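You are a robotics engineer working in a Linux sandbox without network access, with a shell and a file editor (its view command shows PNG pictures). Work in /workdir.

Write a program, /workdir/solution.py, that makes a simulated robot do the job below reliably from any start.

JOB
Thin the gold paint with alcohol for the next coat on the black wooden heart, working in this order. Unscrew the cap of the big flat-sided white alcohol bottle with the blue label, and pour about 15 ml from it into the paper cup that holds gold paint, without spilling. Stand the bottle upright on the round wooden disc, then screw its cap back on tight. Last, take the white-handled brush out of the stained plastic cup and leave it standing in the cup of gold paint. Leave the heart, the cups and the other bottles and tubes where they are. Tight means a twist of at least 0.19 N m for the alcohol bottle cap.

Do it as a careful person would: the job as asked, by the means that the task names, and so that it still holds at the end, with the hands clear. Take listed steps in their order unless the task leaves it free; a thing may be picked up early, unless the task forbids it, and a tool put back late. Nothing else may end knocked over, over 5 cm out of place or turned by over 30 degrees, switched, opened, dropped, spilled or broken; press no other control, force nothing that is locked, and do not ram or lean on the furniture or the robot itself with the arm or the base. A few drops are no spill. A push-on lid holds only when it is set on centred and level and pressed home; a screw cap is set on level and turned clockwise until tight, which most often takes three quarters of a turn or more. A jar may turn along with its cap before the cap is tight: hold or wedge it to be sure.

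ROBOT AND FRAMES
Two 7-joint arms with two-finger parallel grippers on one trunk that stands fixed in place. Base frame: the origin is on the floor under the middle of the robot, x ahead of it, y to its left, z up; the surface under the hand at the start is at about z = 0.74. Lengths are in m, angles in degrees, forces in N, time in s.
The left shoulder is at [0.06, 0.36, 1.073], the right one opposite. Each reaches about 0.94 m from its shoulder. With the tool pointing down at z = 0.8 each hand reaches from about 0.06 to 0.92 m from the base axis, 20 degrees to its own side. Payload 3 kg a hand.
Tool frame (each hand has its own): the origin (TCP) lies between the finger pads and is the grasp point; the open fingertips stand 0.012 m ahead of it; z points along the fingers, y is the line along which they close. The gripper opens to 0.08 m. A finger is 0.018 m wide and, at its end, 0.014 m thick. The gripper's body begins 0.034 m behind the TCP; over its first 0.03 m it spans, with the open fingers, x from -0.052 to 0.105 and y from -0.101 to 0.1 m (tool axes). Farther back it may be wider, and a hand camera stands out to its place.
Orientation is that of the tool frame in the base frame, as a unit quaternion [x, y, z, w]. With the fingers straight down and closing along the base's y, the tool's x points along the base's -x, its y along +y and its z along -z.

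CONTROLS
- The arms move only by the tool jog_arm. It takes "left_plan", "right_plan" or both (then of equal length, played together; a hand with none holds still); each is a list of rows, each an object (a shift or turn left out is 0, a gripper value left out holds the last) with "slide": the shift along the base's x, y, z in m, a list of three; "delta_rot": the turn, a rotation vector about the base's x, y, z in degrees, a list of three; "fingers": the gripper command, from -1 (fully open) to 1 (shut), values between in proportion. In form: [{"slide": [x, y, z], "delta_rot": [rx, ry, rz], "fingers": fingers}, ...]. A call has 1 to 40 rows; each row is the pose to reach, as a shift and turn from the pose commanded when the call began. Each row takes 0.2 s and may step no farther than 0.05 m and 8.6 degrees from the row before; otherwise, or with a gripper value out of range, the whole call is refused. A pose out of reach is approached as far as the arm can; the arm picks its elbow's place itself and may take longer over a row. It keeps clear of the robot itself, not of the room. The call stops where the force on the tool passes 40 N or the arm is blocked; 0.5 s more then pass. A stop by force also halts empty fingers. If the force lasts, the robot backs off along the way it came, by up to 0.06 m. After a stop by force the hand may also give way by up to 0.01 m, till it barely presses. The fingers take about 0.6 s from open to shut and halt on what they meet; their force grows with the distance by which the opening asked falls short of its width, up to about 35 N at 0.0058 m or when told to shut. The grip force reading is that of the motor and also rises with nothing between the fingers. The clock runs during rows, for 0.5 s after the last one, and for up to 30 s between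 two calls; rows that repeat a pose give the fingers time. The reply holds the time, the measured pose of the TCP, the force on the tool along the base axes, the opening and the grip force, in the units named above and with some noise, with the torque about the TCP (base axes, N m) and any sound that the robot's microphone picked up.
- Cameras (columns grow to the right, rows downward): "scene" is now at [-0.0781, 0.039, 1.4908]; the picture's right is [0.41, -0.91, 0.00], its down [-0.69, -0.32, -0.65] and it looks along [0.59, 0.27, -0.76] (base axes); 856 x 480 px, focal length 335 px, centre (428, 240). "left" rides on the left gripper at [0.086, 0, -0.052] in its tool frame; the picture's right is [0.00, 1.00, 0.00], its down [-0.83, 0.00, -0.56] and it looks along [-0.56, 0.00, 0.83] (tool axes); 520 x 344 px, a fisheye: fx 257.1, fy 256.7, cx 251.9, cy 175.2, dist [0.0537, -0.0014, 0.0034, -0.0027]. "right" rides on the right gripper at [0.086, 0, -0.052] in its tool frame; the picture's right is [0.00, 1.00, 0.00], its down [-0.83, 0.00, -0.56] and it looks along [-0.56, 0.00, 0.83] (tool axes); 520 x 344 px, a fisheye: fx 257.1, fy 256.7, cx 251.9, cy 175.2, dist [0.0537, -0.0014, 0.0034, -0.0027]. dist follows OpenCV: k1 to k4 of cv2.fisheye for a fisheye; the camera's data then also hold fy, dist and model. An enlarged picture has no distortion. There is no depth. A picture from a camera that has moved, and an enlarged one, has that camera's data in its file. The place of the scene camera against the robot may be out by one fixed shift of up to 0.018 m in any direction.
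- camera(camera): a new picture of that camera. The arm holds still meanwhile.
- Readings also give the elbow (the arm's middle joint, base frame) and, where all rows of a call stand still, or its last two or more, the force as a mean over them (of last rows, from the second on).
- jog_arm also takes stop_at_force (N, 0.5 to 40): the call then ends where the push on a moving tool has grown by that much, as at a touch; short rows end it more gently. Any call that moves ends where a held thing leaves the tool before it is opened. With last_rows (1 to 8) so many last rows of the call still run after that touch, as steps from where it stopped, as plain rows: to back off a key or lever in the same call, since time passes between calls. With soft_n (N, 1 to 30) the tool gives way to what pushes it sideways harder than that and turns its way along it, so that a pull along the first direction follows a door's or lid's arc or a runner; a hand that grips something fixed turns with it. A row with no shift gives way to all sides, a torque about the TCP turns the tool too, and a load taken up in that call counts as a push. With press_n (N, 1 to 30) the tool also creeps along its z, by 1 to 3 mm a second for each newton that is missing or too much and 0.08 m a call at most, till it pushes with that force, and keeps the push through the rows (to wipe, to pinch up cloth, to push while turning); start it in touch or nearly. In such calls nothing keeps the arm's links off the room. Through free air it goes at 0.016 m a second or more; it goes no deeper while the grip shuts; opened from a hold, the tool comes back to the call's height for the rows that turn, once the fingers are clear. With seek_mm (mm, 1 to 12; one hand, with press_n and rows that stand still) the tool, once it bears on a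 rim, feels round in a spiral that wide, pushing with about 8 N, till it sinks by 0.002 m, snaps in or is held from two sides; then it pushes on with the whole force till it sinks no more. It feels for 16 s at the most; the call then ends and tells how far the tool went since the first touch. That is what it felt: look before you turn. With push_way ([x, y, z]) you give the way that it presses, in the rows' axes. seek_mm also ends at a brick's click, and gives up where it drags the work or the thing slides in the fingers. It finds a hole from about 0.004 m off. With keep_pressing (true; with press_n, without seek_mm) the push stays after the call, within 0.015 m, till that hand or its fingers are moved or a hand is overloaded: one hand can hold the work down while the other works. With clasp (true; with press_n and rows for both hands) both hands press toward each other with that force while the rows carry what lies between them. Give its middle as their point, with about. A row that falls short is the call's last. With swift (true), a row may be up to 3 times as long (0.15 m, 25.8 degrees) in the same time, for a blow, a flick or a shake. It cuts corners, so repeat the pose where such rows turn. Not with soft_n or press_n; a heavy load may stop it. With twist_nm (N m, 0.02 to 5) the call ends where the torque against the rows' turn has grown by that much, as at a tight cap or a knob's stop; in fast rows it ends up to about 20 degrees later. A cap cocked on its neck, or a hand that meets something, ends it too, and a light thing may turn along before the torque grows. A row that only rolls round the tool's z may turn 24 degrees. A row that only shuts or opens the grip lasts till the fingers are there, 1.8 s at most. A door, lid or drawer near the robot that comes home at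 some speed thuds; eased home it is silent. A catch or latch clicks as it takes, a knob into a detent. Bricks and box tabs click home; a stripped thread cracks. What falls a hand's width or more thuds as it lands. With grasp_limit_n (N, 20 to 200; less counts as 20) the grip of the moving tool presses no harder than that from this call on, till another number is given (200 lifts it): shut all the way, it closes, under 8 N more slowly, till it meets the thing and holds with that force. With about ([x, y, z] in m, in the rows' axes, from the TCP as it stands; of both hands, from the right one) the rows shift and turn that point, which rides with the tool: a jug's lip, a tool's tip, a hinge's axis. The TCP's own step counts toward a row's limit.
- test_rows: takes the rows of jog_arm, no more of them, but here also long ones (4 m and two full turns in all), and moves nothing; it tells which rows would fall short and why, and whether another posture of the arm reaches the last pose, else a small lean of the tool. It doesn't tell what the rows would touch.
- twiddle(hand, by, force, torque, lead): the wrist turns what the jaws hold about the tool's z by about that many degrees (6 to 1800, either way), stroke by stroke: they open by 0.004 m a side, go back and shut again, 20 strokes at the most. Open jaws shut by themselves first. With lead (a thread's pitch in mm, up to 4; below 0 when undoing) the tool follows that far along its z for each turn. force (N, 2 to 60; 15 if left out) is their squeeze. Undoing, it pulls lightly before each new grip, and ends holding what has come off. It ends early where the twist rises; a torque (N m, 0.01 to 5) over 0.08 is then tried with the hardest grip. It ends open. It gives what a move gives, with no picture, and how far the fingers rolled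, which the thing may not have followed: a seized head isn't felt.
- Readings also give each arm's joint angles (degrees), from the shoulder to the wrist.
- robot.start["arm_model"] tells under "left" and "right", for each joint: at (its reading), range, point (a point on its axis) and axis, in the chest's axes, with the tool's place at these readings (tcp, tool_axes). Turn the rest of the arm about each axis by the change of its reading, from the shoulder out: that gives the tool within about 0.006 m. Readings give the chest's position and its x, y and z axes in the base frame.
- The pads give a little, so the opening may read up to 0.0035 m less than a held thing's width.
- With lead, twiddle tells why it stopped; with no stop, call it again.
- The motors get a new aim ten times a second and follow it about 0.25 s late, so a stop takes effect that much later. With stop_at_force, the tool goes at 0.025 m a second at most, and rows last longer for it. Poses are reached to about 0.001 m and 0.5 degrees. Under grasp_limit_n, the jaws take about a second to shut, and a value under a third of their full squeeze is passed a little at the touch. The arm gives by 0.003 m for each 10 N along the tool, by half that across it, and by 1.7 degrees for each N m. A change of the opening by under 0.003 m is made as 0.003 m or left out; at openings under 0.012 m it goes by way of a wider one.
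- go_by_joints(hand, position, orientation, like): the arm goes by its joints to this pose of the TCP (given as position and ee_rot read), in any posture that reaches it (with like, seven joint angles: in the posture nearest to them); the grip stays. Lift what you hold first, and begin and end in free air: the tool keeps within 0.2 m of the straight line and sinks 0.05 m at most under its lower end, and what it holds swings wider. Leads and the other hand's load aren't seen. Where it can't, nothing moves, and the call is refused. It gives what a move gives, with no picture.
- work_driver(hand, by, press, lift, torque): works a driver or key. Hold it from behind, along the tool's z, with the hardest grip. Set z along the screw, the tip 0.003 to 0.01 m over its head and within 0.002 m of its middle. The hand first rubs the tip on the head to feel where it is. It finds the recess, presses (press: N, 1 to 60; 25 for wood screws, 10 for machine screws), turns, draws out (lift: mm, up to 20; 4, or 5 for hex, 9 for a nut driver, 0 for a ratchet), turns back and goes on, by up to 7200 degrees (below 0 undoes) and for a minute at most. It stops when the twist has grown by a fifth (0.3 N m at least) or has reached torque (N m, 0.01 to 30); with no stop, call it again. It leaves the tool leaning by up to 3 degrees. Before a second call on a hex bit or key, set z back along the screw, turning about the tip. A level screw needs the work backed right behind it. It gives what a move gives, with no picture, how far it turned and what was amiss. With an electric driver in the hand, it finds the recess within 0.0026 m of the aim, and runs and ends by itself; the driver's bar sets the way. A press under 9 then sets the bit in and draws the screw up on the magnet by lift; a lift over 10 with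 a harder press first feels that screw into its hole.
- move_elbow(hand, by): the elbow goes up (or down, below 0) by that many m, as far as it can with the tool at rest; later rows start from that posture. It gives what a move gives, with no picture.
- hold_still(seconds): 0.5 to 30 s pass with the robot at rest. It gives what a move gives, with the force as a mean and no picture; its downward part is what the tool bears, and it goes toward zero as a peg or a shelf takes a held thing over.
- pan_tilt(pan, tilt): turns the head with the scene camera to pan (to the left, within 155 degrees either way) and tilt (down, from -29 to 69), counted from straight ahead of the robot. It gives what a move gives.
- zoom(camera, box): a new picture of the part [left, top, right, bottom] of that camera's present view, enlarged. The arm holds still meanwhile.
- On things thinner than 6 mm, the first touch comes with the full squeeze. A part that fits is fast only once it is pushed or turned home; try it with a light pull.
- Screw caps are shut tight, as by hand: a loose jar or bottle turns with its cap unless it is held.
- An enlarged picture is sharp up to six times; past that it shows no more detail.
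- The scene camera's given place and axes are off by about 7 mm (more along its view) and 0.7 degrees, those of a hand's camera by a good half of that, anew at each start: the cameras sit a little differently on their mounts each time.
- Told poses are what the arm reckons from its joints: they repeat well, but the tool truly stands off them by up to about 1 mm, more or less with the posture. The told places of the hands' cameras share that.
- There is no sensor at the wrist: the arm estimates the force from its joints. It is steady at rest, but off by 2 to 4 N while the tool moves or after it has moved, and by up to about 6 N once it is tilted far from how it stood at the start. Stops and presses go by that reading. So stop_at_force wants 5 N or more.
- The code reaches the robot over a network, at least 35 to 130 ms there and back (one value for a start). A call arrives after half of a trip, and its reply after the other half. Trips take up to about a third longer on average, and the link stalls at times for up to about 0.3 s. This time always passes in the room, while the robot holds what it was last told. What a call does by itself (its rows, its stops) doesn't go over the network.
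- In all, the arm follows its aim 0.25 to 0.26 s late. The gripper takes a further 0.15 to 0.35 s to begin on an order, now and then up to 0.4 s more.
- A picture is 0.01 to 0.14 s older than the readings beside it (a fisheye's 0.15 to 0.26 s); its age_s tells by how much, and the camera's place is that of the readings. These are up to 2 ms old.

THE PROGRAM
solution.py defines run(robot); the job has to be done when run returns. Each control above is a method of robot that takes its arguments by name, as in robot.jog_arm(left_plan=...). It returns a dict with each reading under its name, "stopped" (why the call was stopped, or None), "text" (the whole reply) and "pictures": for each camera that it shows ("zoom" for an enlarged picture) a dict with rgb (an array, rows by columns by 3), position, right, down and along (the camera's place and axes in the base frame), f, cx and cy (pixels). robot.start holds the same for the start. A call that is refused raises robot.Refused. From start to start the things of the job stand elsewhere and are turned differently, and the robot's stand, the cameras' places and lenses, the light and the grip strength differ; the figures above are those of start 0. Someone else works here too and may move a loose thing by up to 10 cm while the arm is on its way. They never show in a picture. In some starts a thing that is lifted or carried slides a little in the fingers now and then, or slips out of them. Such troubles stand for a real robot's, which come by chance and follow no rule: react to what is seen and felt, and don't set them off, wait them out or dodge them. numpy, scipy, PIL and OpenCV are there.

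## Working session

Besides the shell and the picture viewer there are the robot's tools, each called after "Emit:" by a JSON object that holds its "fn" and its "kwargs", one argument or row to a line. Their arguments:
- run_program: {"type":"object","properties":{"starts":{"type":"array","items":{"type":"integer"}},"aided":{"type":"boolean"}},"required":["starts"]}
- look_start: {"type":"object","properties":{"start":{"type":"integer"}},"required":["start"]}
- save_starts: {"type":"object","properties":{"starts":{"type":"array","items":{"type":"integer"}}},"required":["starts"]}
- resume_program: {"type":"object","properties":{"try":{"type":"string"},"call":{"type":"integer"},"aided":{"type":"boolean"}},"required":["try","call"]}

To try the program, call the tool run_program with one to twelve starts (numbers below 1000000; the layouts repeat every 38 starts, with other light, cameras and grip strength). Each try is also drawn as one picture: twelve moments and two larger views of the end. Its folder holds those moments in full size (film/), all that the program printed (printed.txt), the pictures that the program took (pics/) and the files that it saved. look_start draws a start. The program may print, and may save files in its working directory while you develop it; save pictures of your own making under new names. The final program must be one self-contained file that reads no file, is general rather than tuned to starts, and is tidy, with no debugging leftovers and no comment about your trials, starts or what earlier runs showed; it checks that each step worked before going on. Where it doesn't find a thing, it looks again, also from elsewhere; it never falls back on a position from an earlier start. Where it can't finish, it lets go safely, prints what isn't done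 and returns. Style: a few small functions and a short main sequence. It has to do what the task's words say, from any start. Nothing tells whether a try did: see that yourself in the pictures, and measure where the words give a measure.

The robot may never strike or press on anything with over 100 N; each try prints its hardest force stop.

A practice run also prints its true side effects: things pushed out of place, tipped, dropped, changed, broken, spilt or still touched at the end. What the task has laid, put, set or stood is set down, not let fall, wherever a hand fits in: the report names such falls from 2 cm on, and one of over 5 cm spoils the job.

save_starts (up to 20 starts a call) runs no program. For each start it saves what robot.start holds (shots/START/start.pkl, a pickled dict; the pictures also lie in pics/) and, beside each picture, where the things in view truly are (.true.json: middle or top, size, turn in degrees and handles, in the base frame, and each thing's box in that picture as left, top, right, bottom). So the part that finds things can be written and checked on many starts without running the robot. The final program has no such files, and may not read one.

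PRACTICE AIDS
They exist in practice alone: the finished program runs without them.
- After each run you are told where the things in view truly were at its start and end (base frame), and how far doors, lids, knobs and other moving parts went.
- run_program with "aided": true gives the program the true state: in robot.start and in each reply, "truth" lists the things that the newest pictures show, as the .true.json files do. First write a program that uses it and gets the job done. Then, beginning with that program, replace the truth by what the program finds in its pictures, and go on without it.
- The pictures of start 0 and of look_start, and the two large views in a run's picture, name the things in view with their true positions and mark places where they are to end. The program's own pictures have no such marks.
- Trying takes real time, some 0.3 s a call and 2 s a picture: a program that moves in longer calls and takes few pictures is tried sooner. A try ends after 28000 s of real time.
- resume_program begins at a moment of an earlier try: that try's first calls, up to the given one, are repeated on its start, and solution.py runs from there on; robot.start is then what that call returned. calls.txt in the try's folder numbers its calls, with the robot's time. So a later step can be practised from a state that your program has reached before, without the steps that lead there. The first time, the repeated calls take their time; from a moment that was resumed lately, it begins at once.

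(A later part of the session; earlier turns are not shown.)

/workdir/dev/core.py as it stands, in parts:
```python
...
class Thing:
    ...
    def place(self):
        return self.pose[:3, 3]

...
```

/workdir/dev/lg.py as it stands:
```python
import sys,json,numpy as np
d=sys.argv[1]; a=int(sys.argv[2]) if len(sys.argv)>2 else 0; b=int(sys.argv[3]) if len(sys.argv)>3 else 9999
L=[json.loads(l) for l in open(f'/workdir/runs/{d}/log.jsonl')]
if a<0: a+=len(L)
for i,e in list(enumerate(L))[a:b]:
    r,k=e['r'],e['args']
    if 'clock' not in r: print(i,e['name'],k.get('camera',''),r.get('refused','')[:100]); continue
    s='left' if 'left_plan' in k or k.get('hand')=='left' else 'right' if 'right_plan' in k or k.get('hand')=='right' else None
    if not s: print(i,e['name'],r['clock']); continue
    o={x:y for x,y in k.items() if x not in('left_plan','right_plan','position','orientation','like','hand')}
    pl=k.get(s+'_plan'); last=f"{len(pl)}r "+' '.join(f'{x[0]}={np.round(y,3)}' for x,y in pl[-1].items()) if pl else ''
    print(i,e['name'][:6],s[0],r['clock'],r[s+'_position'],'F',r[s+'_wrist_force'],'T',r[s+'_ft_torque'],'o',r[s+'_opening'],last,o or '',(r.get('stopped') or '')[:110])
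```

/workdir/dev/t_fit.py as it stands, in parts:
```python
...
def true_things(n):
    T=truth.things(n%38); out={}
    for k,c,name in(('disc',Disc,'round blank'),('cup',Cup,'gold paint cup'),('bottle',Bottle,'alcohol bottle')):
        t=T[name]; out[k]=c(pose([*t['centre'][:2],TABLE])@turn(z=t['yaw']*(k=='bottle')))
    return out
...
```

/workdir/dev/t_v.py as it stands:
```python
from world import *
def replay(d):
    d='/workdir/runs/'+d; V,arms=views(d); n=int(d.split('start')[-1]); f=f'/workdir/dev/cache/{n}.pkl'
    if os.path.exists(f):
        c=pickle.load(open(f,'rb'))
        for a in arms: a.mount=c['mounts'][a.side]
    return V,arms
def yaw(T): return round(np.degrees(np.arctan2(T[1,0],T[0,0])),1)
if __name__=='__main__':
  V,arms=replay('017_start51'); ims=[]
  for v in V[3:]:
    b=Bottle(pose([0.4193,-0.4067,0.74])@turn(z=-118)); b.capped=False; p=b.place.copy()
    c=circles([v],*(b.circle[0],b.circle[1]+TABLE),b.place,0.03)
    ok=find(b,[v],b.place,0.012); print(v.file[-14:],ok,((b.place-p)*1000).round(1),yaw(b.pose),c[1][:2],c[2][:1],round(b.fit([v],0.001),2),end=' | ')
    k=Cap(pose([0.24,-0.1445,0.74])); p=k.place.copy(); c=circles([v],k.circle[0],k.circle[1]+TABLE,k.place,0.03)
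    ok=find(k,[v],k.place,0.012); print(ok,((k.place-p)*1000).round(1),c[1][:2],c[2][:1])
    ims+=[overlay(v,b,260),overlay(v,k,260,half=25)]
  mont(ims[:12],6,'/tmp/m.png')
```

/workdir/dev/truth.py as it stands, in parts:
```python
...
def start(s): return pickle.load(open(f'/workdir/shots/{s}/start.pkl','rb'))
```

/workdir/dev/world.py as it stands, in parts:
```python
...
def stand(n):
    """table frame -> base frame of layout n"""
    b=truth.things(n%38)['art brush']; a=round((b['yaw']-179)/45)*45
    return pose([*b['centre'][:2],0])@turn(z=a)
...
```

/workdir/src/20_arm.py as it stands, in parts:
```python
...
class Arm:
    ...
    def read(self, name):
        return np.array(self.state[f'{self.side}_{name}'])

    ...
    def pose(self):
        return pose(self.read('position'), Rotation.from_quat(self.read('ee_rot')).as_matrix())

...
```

Emit:
{"fn": "run_program", "kwargs": {
  "starts": [113,112,98,88,103,77],
  "aided": true
}}

```text
start 113: the program did not end by itself; ended at 213 s after 195 calls; force stops 0; side effects: none; picture: runs/033_start113/film.png
truly, at the start (base frame, m): alcohol bottle middle [0.348, -0.221, 0.823], turned -130.0 degrees; gold paint cup middle [0.527, -0.216, 0.768], turned 17.0 degrees; round blank middle [0.956, -0.221, 0.743], turned 50.0 degrees; art brush middle [0.528, -0.383, 0.814], turned -1.0 degrees; painted heart middle [0.603, 0.007, 0.795], turned 90.0 degrees; alcohol bottle cap middle [0.348, -0.221, 0.902], turned -130.0 degrees; portion cup middle [0.536, 0.072, 0.766], turned -37.0 degrees; portion cup middle [0.656, -0.079, 0.766], turned -19.0 degrees; gold paint flip lid middle [0.818, -0.096, 0.836], turned to -0.0 degrees (shut 0.0, open 150.0); gold paint cap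 middle [0.818, -0.096, 0.824], turned 180.0 degrees; portion cup middle [0.545, -0.088, 0.766], turned -28.0 degrees; pearl paint flip lid middle [0.793, -0.152, 0.836], turned to -0.0 degrees (shut 0.0, open 150.0); pearl paint cap middle [0.793, -0.152, 0.824], turned 175.0 degrees; gold paint bottle middle [0.818, -0.096, 0.784], turned 180.0 degrees; pearl paint bottle middle [0.793, -0.152, 0.784], turned 175.0 degrees; stained cup middle [0.528, -0.357, 0.771], turned 159.0 degrees
truly, at the end (base frame, m): alcohol bottle middle [0.348, -0.221, 0.823], turned -130.0 degrees; gold paint cup middle [0.527, -0.216, 0.768], turned 17.0 degrees; round blank middle [0.956, -0.221, 0.743], turned 50.0 degrees; art brush middle [0.528, -0.383, 0.814], turned -1.0 degrees; medium pump middle [0.41, 0.5, 0.935], slid to -0.0 (shut 0.0, open 0.013); alcohol sprayer trigger middle [0.385, 0.344, 0.92], turned to -0.0 degrees (shut 0.0, open 20.0); alcohol sprayer middle [0.385, 0.375, 0.852], turned 90.0 degrees; medium bottle middle [0.395, 0.5, 0.822], turned 90.0 degrees; heat tool plug middle [0.349, 0.67, 0.835], turned 90.0 degrees; heat tool switch middle [0.525, 0.585, 0.799], turned to 9.0 degrees (shut 9.0, open -9.0); clean paper cup middle [0.495, 0.5, 0.768], turned 90.0 degrees; clean paper cup middle [0.505, 0.415, 0.768], turned 110.0 degrees; pouring cup middle [0.485, 0.325, 0.775], turned 90.0 degrees
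truly, parts that move: gold paint flip lid turns from 0 (shut) to 150 (open) degrees: -0 at the start, -0 to -0 on the way, -0 at the end; pearl paint flip lid turns from 0 (shut) to 150 (open) degrees: -0 at the start, -0 to -0 on the way, -0 at the end; alcohol sprayer trigger turns from 0 (shut) to 20 (open) degrees: -0 at the start, -0 to -0 on the way, -0 at the end; heat tool switch turns from 9 (shut) to -9 (open) degrees: 9 at the start, 9 to 9 on the way, 9 at the end; medium pump slides from 0 (shut) to 13 (open) mm: -0 at the start, -0 to -0 on the way, -0 at the end; spinner platter turns from 0 (shut) to 360 (open) degrees: 0 at the start, 0 to 0 on the way, 0 at the end; kitchen scale tare button slides from 0 (shut) to 2 (open) mm: -0 at the start, -0 to -0 on the way, -0 at the end

start 112: the program ran to its end; ended at 1288 s after 826 calls; force stops 0; side effects: spilled 16 ml or g; something was spilt; picture: runs/033_start112/film.png
truly, at the start (base frame, m): alcohol bottle middle [0.393, -0.381, 0.823], turned -42.0 degrees; gold paint cup middle [0.844, -0.378, 0.768], turned -97.0 degrees; round blank middle [0.945, -0.329, 0.743], turned 125.0 degrees; art brush middle [0.528, -0.383, 0.814], turned -1.0 degrees; alcohol bottle cap middle [0.393, -0.381, 0.902], turned -42.0 degrees; painted heart middle [0.603, 0.007, 0.795], turned 90.0 degrees; portion cup middle [0.536, 0.072, 0.766], turned -37.0 degrees; portion cup middle [0.545, -0.088, 0.766], turned -28.0 degrees; portion cup middle [0.656, -0.079, 0.766], turned -19.0 degrees; texture paste tube middle [0.67, -0.439, 0.837], turned -11.0 degrees; gold paint flip lid middle [0.818, -0.096, 0.836], turned to -0.0 degrees (shut 0.0, open 150.0); stained cup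 middle [0.528, -0.357, 0.771], turned 159.0 degrees; pearl paint flip lid middle [0.793, -0.152, 0.836], turned to -0.0 degrees (shut 0.0, open 150.0); gold paint cap middle [0.818, -0.096, 0.824], turned 180.0 degrees; pearl paint cap middle [0.793, -0.152, 0.824], turned 175.0 degrees; silver stir stick middle [0.618, -0.353, 0.791], turned -93.0 degrees
truly, at the end (base frame, m): alcohol bottle middle [0.949, -0.327, 0.829], turned -152.0 degrees; gold paint cup middle [0.845, -0.377, 0.768], turned -97.0 degrees; round blank middle [0.95, -0.328, 0.743], turned 124.0 degrees; art brush middle [0.832, -0.403, 0.812], turned -37.0 degrees; medium bottle middle [0.395, 0.5, 0.822], turned 90.0 degrees; alcohol sprayer middle [0.385, 0.375, 0.852], turned 90.0 degrees
truly, parts that move: gold paint flip lid turns from 0 (shut) to 150 (open) degrees: -0 at the start, -0 to -0 on the way, -0 at the end; pearl paint flip lid turns from 0 (shut) to 150 (open) degrees: -0 at the start, -0 to -0 on the way, -0 at the end; alcohol sprayer trigger turns from 0 (shut) to 20 (open) degrees: -0 at the start, -0 to -0 on the way, -0 at the end; medium pump slides from 0 (shut) to 13 (open) mm: -0 at the start, -0 to -0 on the way, -0 at the end; heat tool switch turns from 9 (shut) to -9 (open) degrees: 9 at the start, 9 to 9 on the way, 9 at the end; kitchen scale tare button slides from 0 (shut) to 2 (open) mm: -0 at the start, -0 to -0 on the way, -0 at the end; box lid turns from 0 (shut) to 170 (open) degrees: -0 at the start, -0 to -0 on the way, -0 at the end
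[1 t=253] [2 t=440] slid alcoh 28 t=515 err 22>2 tilt 0; < pour over_cup check_hold t=515> Trouble: the bottle is sliding out of the fingers.
dose right [ 90. -60.] slid alcoh 4 t=714 err 1>4 tilt 1; 85.8:4.1/3.6 86.0:6.4/6.5 86.5:7.8/8.7 87.0:13.6/13.0 86.5:17.1/15.9 paint 12.1 h 0.179 [3 t=797] [4 t=842] pecks 5 off(tool) [-1.   0.6 -0.7] z 5.3 screwed 319 one [5 t=1068] < move_brush approach t=1190> Trouble: the stained cup with the brush does not stay in its place.
slid brush 8 t=1230 err 7>3 tilt -0; The job is done.

start 98: the program ran to its end; ended at 152 s after 136 calls; force stops 3, the hardest at 40 N; side effects: none; picture: runs/033_start98/film.png
truly, at the start (base frame, m): alcohol bottle middle [0.966, -0.392, 0.823], turned 119.0 degrees; gold paint cup middle [0.686, -0.406, 0.768], turned -166.0 degrees; round blank middle [0.319, -0.363, 0.743], turned 177.0 degrees; art brush middle [0.822, -0.267, 0.814], turned 179.0 degrees; tote lid middle [0.525, 0.245, 0.886], turned -90.0 degrees; red paint tube middle [0.623, -0.24, 0.83], turned 173.0 degrees; pearl paint flip lid middle [0.557, -0.498, 0.836], turned to -0.0 degrees (shut 0.0, open 150.0); texture paste tube middle [0.68, -0.211, 0.837], turned 169.0 degrees; pearl paint cap middle [0.557, -0.498, 0.824], turned -5.0 degrees; gold paint flip lid middle [0.532, -0.554, 0.836], turned to -0.0 degrees (shut 0.0, open 150.0); gold paint cap middle [0.532, -0.554, 0.824], turned -1.0 degrees; red stir stick middle [0.577, -0.354, 0.791], turned -20.0 degrees; tube cap middle [0.623, -0.24, 0.751], turned 173.0 degrees; pearl paint bottle middle [0.557, -0.498, 0.784], turned -5.0 degrees; tube cap middle [0.68, -0.211, 0.754], turned 169.0 degrees; gold paint bottle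 middle [0.532, -0.554, 0.784], turned -1.0 degrees
truly, at the end (base frame, m): alcohol bottle middle [0.966, -0.392, 0.823], turned 119.0 degrees; gold paint cup middle [0.686, -0.406, 0.768], turned -166.0 degrees; round blank middle [0.319, -0.363, 0.743], turned 177.0 degrees; art brush middle [0.822, -0.267, 0.814], turned 179.0 degrees; tote lid middle [0.525, 0.245, 0.886], turned -90.0 degrees; gold paint flip lid middle [0.532, -0.554, 0.836], turned to -0.0 degrees (shut 0.0, open 150.0); gold paint cap middle [0.532, -0.554, 0.824], turned -1.0 degrees
truly, parts that move: pearl paint flip lid turns from 0 (shut) to 150 (open) degrees: -0 at the start, -0 to -0 on the way, -0 at the end; gold paint flip lid turns from 0 (shut) to 150 (open) degrees: -0 at the start, -0 to -0 on the way, -0 at the end
  stopped: go_by_joints stopped (left hand): the force on the tool passed its limit at 40 N (the readings are from after the stop); the commanded pose is now the measured one
< survey survey park head_for follow t=6> Trouble: the left arm was stopped on its way: stopped (left hand): the force on the tool passed its limit at 40 N (the readings are from after the stop); the commanded pose is now the measured one.
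  stopped: go_by_joints stopped (left hand): the arm was blocked (hand on something outside); the commanded pose is now the measured one
< survey survey tour travel head_for follow t=138> Trouble: the left arm was stopped on its way: stopped (left hand): the arm was blocked (hand on something outside); the commanded pose is now the measured one.
  stopped: go_by_joints stopped (left hand): the arm was blocked (hand on something outside); the commanded pose is now the measured one
Trouble: the left arm was stopped on its way: stopped (left hand): the arm was blocked (hand on something outside); the commanded pose is now the measured one.
  stopped: go_by_joints stopped (left hand): the force on the tool passed its limit at 40 N (the readings are from after the stop); the commanded pose is now the measured one
Trouble: the left arm was stopped on its way: stopped (left hand): the force on the tool passed its limit at 40 N (the readings are from after the stop); the commanded pose is now the measured one.
  stopped: go_by_joints stopped (left hand): the force on the tool passed its limit at 40 N (the readings are from after the stop); the commanded pose is now the measured one
Not done: find the things; unscrew the cap; pour 15 ml into the gold paint; stand the bottle on the disc; screw the cap on; stand the brush in the gold paint

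start 88: the program ran to its end; ended at 1274 s after 711 calls; force stops 0; side effects: none; picture: runs/033_start88/film.png
truly, at the start (base frame, m): alcohol bottle middle [0.948, 0.221, 0.823], turned 156.0 degrees; gold paint cup middle [0.818, -0.014, 0.768], turned -93.0 degrees; round blank middle [0.296, 0.155, 0.743], turned 127.0 degrees; art brush middle [0.872, 0.133, 0.814], turned 179.0 degrees; gold paint flip lid middle [0.582, -0.154, 0.836], turned to -0.0 degrees (shut 0.0, open 150.0); gold paint cap middle [0.582, -0.154, 0.824], turned -1.0 degrees; pearl paint flip lid middle [0.607, -0.098, 0.836], turned to -0.0 degrees (shut 0.0, open 150.0); pearl paint cap middle [0.607, -0.098, 0.824], turned -5.0 degrees; gold paint bottle middle [0.582, -0.154, 0.784], turned -1.0 degrees; pearl paint bottle middle [0.607, -0.098, 0.784], turned -5.0 degrees; portion cup middle [0.744, -0.171, 0.766], turned 161.0 degrees; portion cup middle [0.741, -0.299, 0.766], turned 157.0 degrees; painted heart middle [0.797, -0.257, 0.795], turned -90.0 degrees; red stir stick middle [0.627, 0.046, 0.791], turned -20.0 degrees; tote lid middle [0.575, 0.645, 0.886], turned -90.0 degrees; red paint tube middle [0.673, 0.16, 0.83], turned 173.0 degrees
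truly, at the end (base frame, m): alcohol bottle middle [0.297, 0.157, 0.829], turned 164.0 degrees; gold paint cup middle [0.818, -0.014, 0.768], turned -93.0 degrees; round blank middle [0.296, 0.156, 0.743], turned 127.0 degrees; art brush middle [0.789, -0.014, 0.811], turned -16.0 degrees; tote lid middle [0.575, 0.645, 0.886], turned -90.0 degrees
truly, parts that move: gold paint flip lid turns from 0 (shut) to 150 (open) degrees: -0 at the start, -0 to -0 on the way, -0 at the end; pearl paint flip lid turns from 0 (shut) to 150 (open) degrees: -0 at the start, -0 to -0 on the way, -0 at the end; alcohol sprayer trigger turns from 0 (shut) to 20 (open) degrees: -0 at the start, -0 to -0 on the way, -0 at the end; medium pump slides from 0 (shut) to 13 (open) mm: -0 at the start, -0 to -0 on the way, -0 at the end; box lid turns from 0 (shut) to 170 (open) degrees: -0 at the start, -0 to -0 on the way, -0 at the end; blue paint flip lid turns from 0 (shut) to 150 (open) degrees: -0 at the start, -0 to -0 on the way, -0 at the end; spinner switch turns from 9 (shut) to -9 (open) degrees: 9 at the start, 9 to 9 on the way, 9 at the end
[1 t=258] [2 t=537]   stopped: jog_arm stopped in row 5 (right hand): the held thing left the tool; the commanded pose is now the measured one
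< pour take_up take lift t=573> Trouble: the right hand is stopped as it lifts.
dose right [110. -35.] slid alcoh 4 t=702 err 3>1 tilt 3; slid alcoh 7 t=713 err 1>1 tilt 1; slid alcoh 7 t=804 err 1>1 tilt 1; 86.7:5.4/4.3 86.7:7.1/7.2 87.2:17.5/13.7 86.2:20.0/18.2 paint 12.1 h 0.055 [3 t=877] [4 t=926] < close_bottle steady over_cap travel t=970> Trouble: the right arm finds no clear way.
pecks 1 off(tool) [ 0.  -0.3  0. ] z 3.9 screwed 451 two [5 t=1206] The job is done.

start 103: the program ran to its end; ended at 1294 s after 722 calls; force stops 0; side effects: none; picture: runs/033_start103/film.png
truly, at the start (base frame, m): alcohol bottle middle [0.862, 0.549, 0.823], turned 116.0 degrees; gold paint cup middle [0.498, 0.255, 0.768], turned -55.0 degrees; round blank middle [0.508, -0.13, 0.743], turned 30.0 degrees; art brush middle [0.77, 0.393, 0.814], turned -136.0 degrees; pearl paint flip lid middle [0.746, 0.042, 0.836], turned to -0.0 degrees (shut 0.0, open 150.0); gold paint flip lid middle [0.768, -0.015, 0.836], turned to -0.0 degrees (shut 0.0, open 150.0); pearl paint cap middle [0.746, 0.043, 0.824], turned 40.0 degrees; gold paint cap middle [0.768, -0.015, 0.824], turned 45.0 degrees; pearl paint bottle middle [0.746, 0.043, 0.784], turned 40.0 degrees; gold paint bottle middle [0.768, -0.015, 0.784], turned 45.0 degrees; red stir stick middle [0.659, 0.158, 0.791], turned 25.0 degrees; tote lid middle [0.304, 0.655, 0.886], turned -50.0 degrees; red paint cup middle [0.653, 0.175, 0.768], turned 39.0 degrees; red paint tube middle [0.611, 0.272, 0.83], turned -142.0 degrees; texture paste tube middle [0.63, 0.332, 0.837], turned -146.0 degrees; portion cup middle [0.894, 0.088, 0.766], turned -154.0 degrees
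truly, at the end (base frame, m): alcohol bottle middle [0.509, -0.129, 0.829], turned 103.0 degrees; gold paint cup middle [0.498, 0.255, 0.768], turned -55.0 degrees; round blank middle [0.508, -0.13, 0.743], turned 30.0 degrees; art brush middle [0.494, 0.226, 0.812], turned 50.0 degrees; tote lid middle [0.304, 0.655, 0.886], turned -50.0 degrees
truly, parts that move: pearl paint flip lid turns from 0 (shut) to 150 (open) degrees: -0 at the start, -0 to -0 on the way, -0 at the end; gold paint flip lid turns from 0 (shut) to 150 (open) degrees: -0 at the start, -0 to -0 on the way, -0 at the end; box lid turns from 0 (shut) to 170 (open) degrees: -0 at the start, -0 to -0 on the way, -0 at the end
[1 t=246] [2 t=514] slid alcoh 9 t=598 err 2>7 tilt -1; slid alcoh 0 t=623 err 8>8 tilt -1; dose right [20. 60.] slid alcoh 0 t=632 err 9>9 tilt -0; slid alcoh 0 t=644 err 9>9 tilt 0; slid alcoh 17 t=655 err 9>15 tilt 5; < pour dose dose t=661> Trouble: the bottle has slid too far to go on pouring.
dose right [20. 60.] slid alcoh 5 t=852 err 3>2 tilt 1; 83.4:2.2/0.8 84.0:4.2/4.5 84.6:8.8/8.4 85.0:14.4/13.4 84.3:16.1/15.5 paint 12.7 h 0.035 [3 t=959] [4 t=1030] pecks 1 off(tool) [-0.7 -0.6  0. ] z 3.9 screwed 452 two [5 t=1220] slid brush 0 t=1261 err 4>4 tilt -2; The job is done.

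start 77: the program ran to its end; ended at 1118 s after 650 calls; force stops 0; side effects: none; picture: runs/033_start77/film.png
truly, at the start (base frame, m): alcohol bottle middle [0.92, -0.088, 0.823], turned 9.0 degrees; gold paint cup middle [0.508, 0.054, 0.768], turned -106.0 degrees; round blank middle [0.482, -0.206, 0.743], turned -115.0 degrees; art brush middle [0.872, 0.083, 0.814], turned 179.0 degrees; red paint tube middle [0.673, 0.11, 0.83], turned 173.0 degrees; texture paste tube middle [0.73, 0.139, 0.837], turned 169.0 degrees; gold paint flip lid middle [0.582, -0.204, 0.836], turned to -0.0 degrees (shut 0.0, open 150.0); gold paint cap middle [0.582, -0.204, 0.824], turned -1.0 degrees; pearl paint flip lid middle [0.607, -0.148, 0.836], turned to -0.0 degrees (shut 0.0, open 150.0); pearl paint cap middle [0.607, -0.148, 0.824], turned -5.0 degrees; tube cap middle [0.673, 0.11, 0.751], turned 173.0 degrees; tube cap middle [0.73, 0.139, 0.754], turned 169.0 degrees; red stir stick middle [0.627, -0.004, 0.791], turned -20.0 degrees; gold paint bottle middle [0.582, -0.204, 0.784], turned -1.0 degrees; red paint cup middle [0.635, 0.011, 0.768], turned -6.0 degrees; pearl paint bottle middle [0.607, -0.148, 0.784], turned -5.0 degrees
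truly, at the end (base frame, m): alcohol bottle middle [0.485, -0.208, 0.829], turned -76.0 degrees; gold paint cup middle [0.508, 0.054, 0.768], turned -106.0 degrees; round blank middle [0.482, -0.206, 0.743], turned -115.0 degrees; art brush middle [0.534, 0.067, 0.812], turned -178.0 degrees; tote lid middle [0.575, 0.595, 0.886], turned -90.0 degrees
truly, parts that move: gold paint flip lid turns from 0 (shut) to 150 (open) degrees: -0 at the start, -0 to -0 on the way, -0 at the end; pearl paint flip lid turns from 0 (shut) to 150 (open) degrees: -0 at the start, -0 to -0 on the way, -0 at the end; alcohol sprayer trigger turns from 0 (shut) to 20 (open) degrees: -0 at the start, -0 to -0 on the way, -0 at the end; medium pump slides from 0 (shut) to 13 (open) mm: -0 at the start, -0 to -0 on the way, -0 at the end
[1 t=238] [2 t=508] dose right [100.   0.] slid alcoh 4 t=582 err 1>3 tilt -1; 67.8:-0.9/0.0 70.0:-0.9/0.0 72.2:-2.8/0.0 73.0:-2.8/0.0 74.0:-2.8/0.0 74.9:-2.8/0.0 76.0:-2.8/0.0 77.0:-2.8/0.0 77.8:-2.8/0.0 slid alcoh 0 t=684 err 4>4 tilt -1; 78.7:-2.8/0.0 79.7:-2.8/0.0 80.6:-2.5/0.0 slid alcoh 0 t=718 err 4>4 tilt -1; 81.6:-2.8/0.0 82.5:-2.8/0.0 83.4:1.6/0.0 84.4:6.5/5.8 84.8:9.5/9.5 85.2:15.0/14.2 paint 12.4 h 0.03 [3 t=790] [4 t=859] pecks 1 off(tool) [-0.1  0.1 -0. ] z 4.0 screwed 450 two [5 t=1046] The job is done.
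```

```bash
cd /workdir; ls runs/033_start113; cat runs/033_start113/printed.txt; tail -3 runs/033_start113/calls.txt | cut -c1-200; dmesg 2>/dev/null | tail -5; cat /sys/fs/cgroup/memory.events /sys/fs/cgroup/memory.max /sys/fs/cgroup/memory.peak 2>/dev/null; free -m; df -h /workdir | tail -1; python3 dev/lg.py 033_start98 0 12 | cut -c1-220
```

```text
calls.txt
film
film.png
log.jsonl
pics
printed.txt
solution.py
193 211.5 s jog_arm
194 212.6 s hold_still
195 212.7 s camera
               total        used        free      shared  buff/cache   available
Mem:            3984         353        3425          13         432        3631
Swap:              0           0           0
/dev/vda        252G  4.0G   78G   5% /
0 start 0.0
1 go_by_ l 2.6 [0.4975, 0.0956, 1.1675] F [1.8, -1.5, -0.8] T [0.25, 0.18, -0.17] o 0.0801   
2 go_by_ l 5.3 [0.3885, 0.5381, 1.23] F [1.9, -1.3, -1.4] T [0.2, 0.31, -0.07] o 0.0801   
3 go_by_ l 6.3 [0.3705, 0.5515, 1.2286] F [1.0, -2.5, -0.2] T [0.17, 0.09, -0.05] o 0.0801   stopped (left hand): the force on the tool passed its limit at 40 N (the readings are from after the stop); th
4 hold_still 7.8
5 jog_ar r 8.6 [0.353, -0.375, 1.1329] F [-1.6, -1.5, -1.1] T [0.25, -0.19, -0.08] o 0.0801 1r f=-1.0  
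6 go_by_ r 10.8 [0.3257, -0.583, 1.2214] F [-0.2, -1.4, -0.4] T [0.12, 0.1, -0.12] o 0.0801   
7 jog_ar l 11.5 [0.3703, 0.5515, 1.2288] F [1.9, -2.4, -0.7] T [0.19, 0.17, -0.07] o 0.0801 1r f=-1.0  
8 hold_still 13.2
9 camera right 
10 go_by_ r 15.6 [0.4955, -0.5158, 1.2234] F [-2.0, 0.1, 1.3] T [-0.08, -0.26, 0.07] o 0.0801   
11 go_by_ r 17.7 [0.6408, -0.387, 1.1634] F [-1.9, -1.4, -0.7] T [0.3, -0.35, -0.06] o 0.0801   
```

View /workdir/runs/033_start98/film.png

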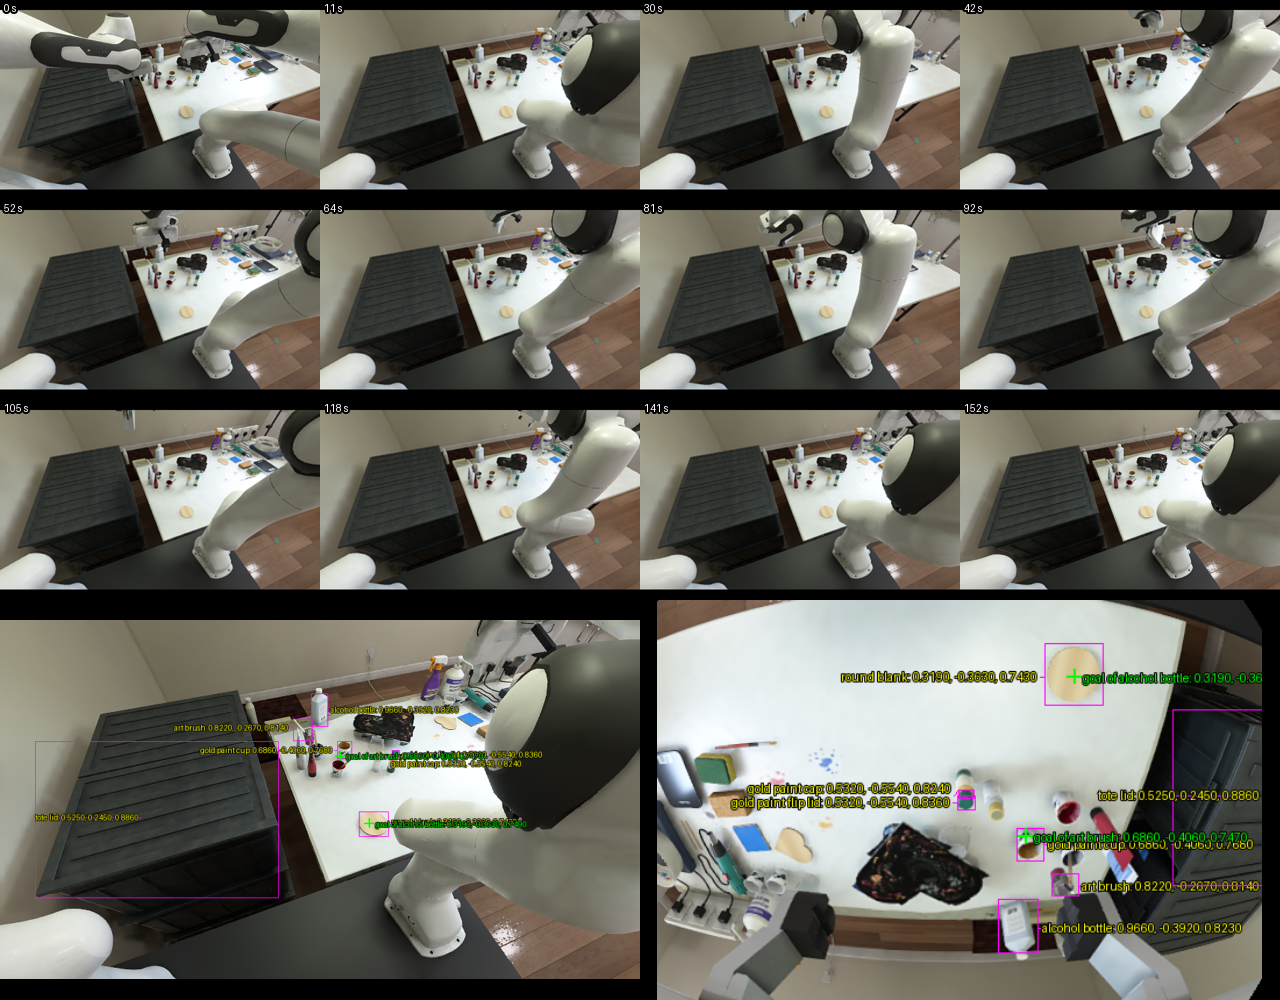

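```bash
cd /workdir; cat > dev/t_tote.py <<'EOF'
from world import *
for n in range(38):
    S=stand(n); W=S@pose([0,0.512+0.41,0]); nrm=W[:3,1]; st=truth.start(n); T=true_things(n)
    ys=[t.place[1] for t in T.values()]+[S[1,3]]
    # distance of wall from the parked hands, and the wall's y at x=0.3
    print(n,'yaw',round(np.degrees(np.arctan2(S[1,0],S[0,0]))),'wall y at x=0,.4:',[round(W[1,3]-nrm[0]*(x-W[0,3])/nrm[1],2) for x in(0,.4)],'things y',round(min(ys),2),round(max(ys),2),'hands',np.round([st['left_position'][1],st['right_position'][1]],2))
EOF
/tmp/py t_tote.py; cat > dev/t_mem.py <<'EOF'
from t_v import *
import resource,time
m=lambda s:print(s,resource.getrusage(0).ru_maxrss//1024,'MB',round(time.process_time()),flush=True)
m('start')
import util
print(open('/workdir/dev/util.py').read()[:1800])
EOF
/tmp/py t_mem.py; cat dev/harness.py
```

```text
0 yaw 45 wall y at x=0,.4: [np.float64(0.93), np.float64(1.33)] things y -0.1 0.56 hands [0.43 0.03]
1 yaw 0 wall y at x=0,.4: [np.float64(1.0), np.float64(1.0)] things y -0.21 0.08 hands [ 0.25 -0.24]
2 yaw 0 wall y at x=0,.4: [np.float64(1.16), np.float64(1.16)] things y -0.01 0.23 hands [ 0.31 -0.04]
3 yaw -180 wall y at x=0,.4: [np.float64(-1.36), np.float64(-1.36)] things y -0.53 -0.22 hands [-0.05 -0.43]
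4 yaw 0 wall y at x=0,.4: [np.float64(0.96), np.float64(0.96)] things y -0.31 0.04 hands [ 0.2  -0.28]
5 yaw 0 wall y at x=0,.4: [np.float64(1.06), np.float64(1.06)] things y -0.01 0.16 hands [ 0.35 -0.25]
6 yaw 0 wall y at x=0,.4: [np.float64(1.06), np.float64(1.06)] things y 0.0 0.21 hands [ 0.34 -0.07]
7 yaw 0 wall y at x=0,.4: [np.float64(1.16), np.float64(1.16)] things y -0.1 0.31 hands [ 0.42 -0.1 ]
8 yaw 45 wall y at x=0,.4: [np.float64(0.93), np.float64(1.33)] things y 0.0 0.42 hands [ 0.35 -0.03]
9 yaw 0 wall y at x=0,.4: [np.float64(1.16), np.float64(1.16)] things y 0.03 0.23 hands [ 0.33 -0.16]
10 yaw 0 wall y at x=0,.4: [np.float64(1.0), np.float64(1.0)] things y -0.17 0.08 hands [ 0.14 -0.23]
11 yaw 0 wall y at x=0,.4: [np.float64(1.06), np.float64(1.06)] things y -0.03 0.13 hands [ 0.34 -0.27]
12 yaw 0 wall y at x=0,.4: [np.float64(1.06), np.float64(1.06)] things y -0.01 0.22 hands [ 0.27 -0.15]
13 yaw 0 wall y at x=0,.4: [np.float64(1.06), np.float64(1.06)] things y -0.15 0.13 hands [ 0.34 -0.15]
14 yaw 0 wall y at x=0,.4: [np.float64(1.06), np.float64(1.06)] things y -0.01 0.22 hands [ 0.38 -0.18]
15 yaw 0 wall y at x=0,.4: [np.float64(1.06), np.float64(1.06)] things y -0.06 0.13 hands [ 0.27 -0.21]
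16 yaw 0 wall y at x=0,.4: [np.float64(1.06), np.float64(1.06)] things y -0.14 0.13 hands [ 0.22 -0.16]
17 yaw -180 wall y at x=0,.4: [np.float64(-1.4), np.float64(-1.4)] things y -0.48 -0.32 hands [-0.05 -0.47]
18 yaw 0 wall y at x=0,.4: [np.float64(1.16), np.float64(1.16)] things y 0.12 0.23 hands [ 0.4  -0.06]
19 yaw 0 wall y at x=0,.4: [np.float64(1.06), np.float64(1.06)] things y -0.14 0.2 hands [ 0.33 -0.16]
20 yaw 0 wall y at x=0,.4: [np.float64(1.0), np.float64(1.0)] things y -0.09 0.09 hands [ 0.21 -0.22]
21 yaw 0 wall y at x=0,.4: [np.float64(1.06), np.float64(1.06)] things y -0.02 0.18 hands [ 0.3  -0.16]
22 yaw 0 wall y at x=0,.4: [np.float64(0.65), np.float64(0.65)] things y -0.41 -0.27 hands [ 0.01 -0.53]
23 yaw 0 wall y at x=0,.4: [np.float64(1.1), np.float64(1.1)] things y 0.04 0.28 hands [ 0.37 -0.12]
24 yaw 0 wall y at x=0,.4: [np.float64(1.16), np.float64(1.16)] things y -0.06 0.24 hands [ 0.38 -0.07]
25 yaw 0 wall y at x=0,.4: [np.float64(1.06), np.float64(1.06)] things y -0.0 0.2 hands [ 0.34 -0.16]
26 yaw -180 wall y at x=0,.4: [np.float64(-1.36), np.float64(-1.36)] things y -0.43 -0.1 hands [-0.02 -0.4 ]
27 yaw 45 wall y at x=0,.4: [np.float64(0.93), np.float64(1.33)] things y -0.13 0.55 hands [0.42 0.05]
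28 yaw 0 wall y at x=0,.4: [np.float64(1.16), np.float64(1.16)] things y 0.19 0.32 hands [ 0.5  -0.02]
29 yaw 0 wall y at x=0,.4: [np.float64(0.86), np.float64(0.86)] things y -0.22 0.0 hands [ 0.17 -0.36]
30 yaw 0 wall y at x=0,.4: [np.float64(0.96), np.float64(0.96)] things y -0.27 0.03 hands [ 0.14 -0.32]
31 yaw 0 wall y at x=0,.4: [np.float64(1.16), np.float64(1.16)] things y 0.09 0.25 hands [ 0.3  -0.05]
32 yaw 0 wall y at x=0,.4: [np.float64(1.16), np.float64(1.16)] things y 0.1 0.29 hands [ 0.32 -0.03]
33 yaw 45 wall y at x=0,.4: [np.float64(1.0), np.float64(1.4)] things y -0.08 0.5 hands [0.5  0.01]
34 yaw 0 wall y at x=0,.4: [np.float64(1.06), np.float64(1.06)] things y -0.07 0.15 hands [ 0.35 -0.23]
35 yaw 0 wall y at x=0,.4: [np.float64(1.36), np.float64(1.36)] things y 0.27 0.43 hands [0.43 0.01]
36 yaw -180 wall y at x=0,.4: [np.float64(-1.3), np.float64(-1.3)] things y -0.38 -0.33 hands [-0.04 -0.47]
37 yaw -180 wall y at x=0,.4: [np.float64(-1.3), np.float64(-1.3)] things y -0.38 -0.22 hands [-0.02 -0.44]
start 95 MB 1
import sys; sys.path.insert(0,'/workdir/dev')
import json,cv2,glob,os,numpy as np
from lib import *
def load(f):
    f=f.replace('.png','').replace('.json','')
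    p=json.load(open(f+'.json')); p={k:(np.array(v) if isinstance(v,list) else v) for k,v in p.items()}
    p['rgb']=np.ascontiguousarray(cv2.imread(f+'.png')[...,::-1]); p['file']=f; return p
def rectify(p,O,U,V,ur,vr,s):
    u=np.arange(ur[0],ur[1],s); v=np.arange(vr[1],vr[0],-s)
    X=np.array(O)+u[None,:,None]*np.array(U)+v[:,None,None]*np.array(V)
    m=proj(p,X).astype(np.float32)-0.5
    im=cv2.remap(p['rgb'][...,::-1],m[...,0],m[...,1],cv2.INTER_CUBIC)
    return im
def grid(im,ur,vr,s,g=0.02):
    o=im.copy()
    for u in np.arange(np.ceil(ur[0]/g)*g,ur[1],g):
        x=int(round((u-ur[0])/s)); cv2.line(o,(x,0),(x,im.shape[0]),(0,255,0),1); cv2.putText(o,str(int(round(u*1000))),(x+1,10),0,0.33,(0,0,255),1)
    for v in np.arange(np.ceil(vr[0]/g)*g,vr[1],g):
        y=int(round((vr[1]-v)/s)); cv2.line(o,(0,y),(im.shape[1],y),(0,255,0),1); cv2.putText(o,str(int(round(v*1000))),(0,y-1),0,0.33,(0,0,255),1)
    return cv2.addWeighted(im,0.5,o,0.5,0)
def readlog(d): return [json.loads(l) for l in open(d+'/log.jsonl')]

import json,time,numpy as np
class Logged:
    def __init__(s,robot):
        s._r=robot; s.n=0; s.start=robot.start; s.Refused=robot.Refused; s._f=open('log.jsonl','w'); s._t=time.time(); s.truth={}
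        s._w('start',{},robot.start)
    def _w(s,name,k,r):
        for t in r.get('truth') or []: s.truth[t['name']]=t
        s._f.write(json.dumps({'name':name,'wall':round(time.time()-s._t,1),'args':k,'r':{a:b for a,b in r.items() if a not in('pictures','text')},'tail':r.get('text','').split('head pan')[-1][-300:]},default=lambda o:np.asarray(o).tolist())+'\n'); s._f.flush()
    def __getattr__(s,name):
        def f(**k):
            try: r=getattr(s._r,name)(**k)
            except s.Refused as e:
                print('  REFUSED',name,str(e)[:200]); s._w(name,k,{'refused':str(e)}); raise
            s._w(name,k,r)
            if r.get('stopped') and 'as much as was asked' not in r['stopped'] and 'amount asked' not in r['stopped']: print('  stopped:',name,r['stopped'][:150])
            return r
        return f
```

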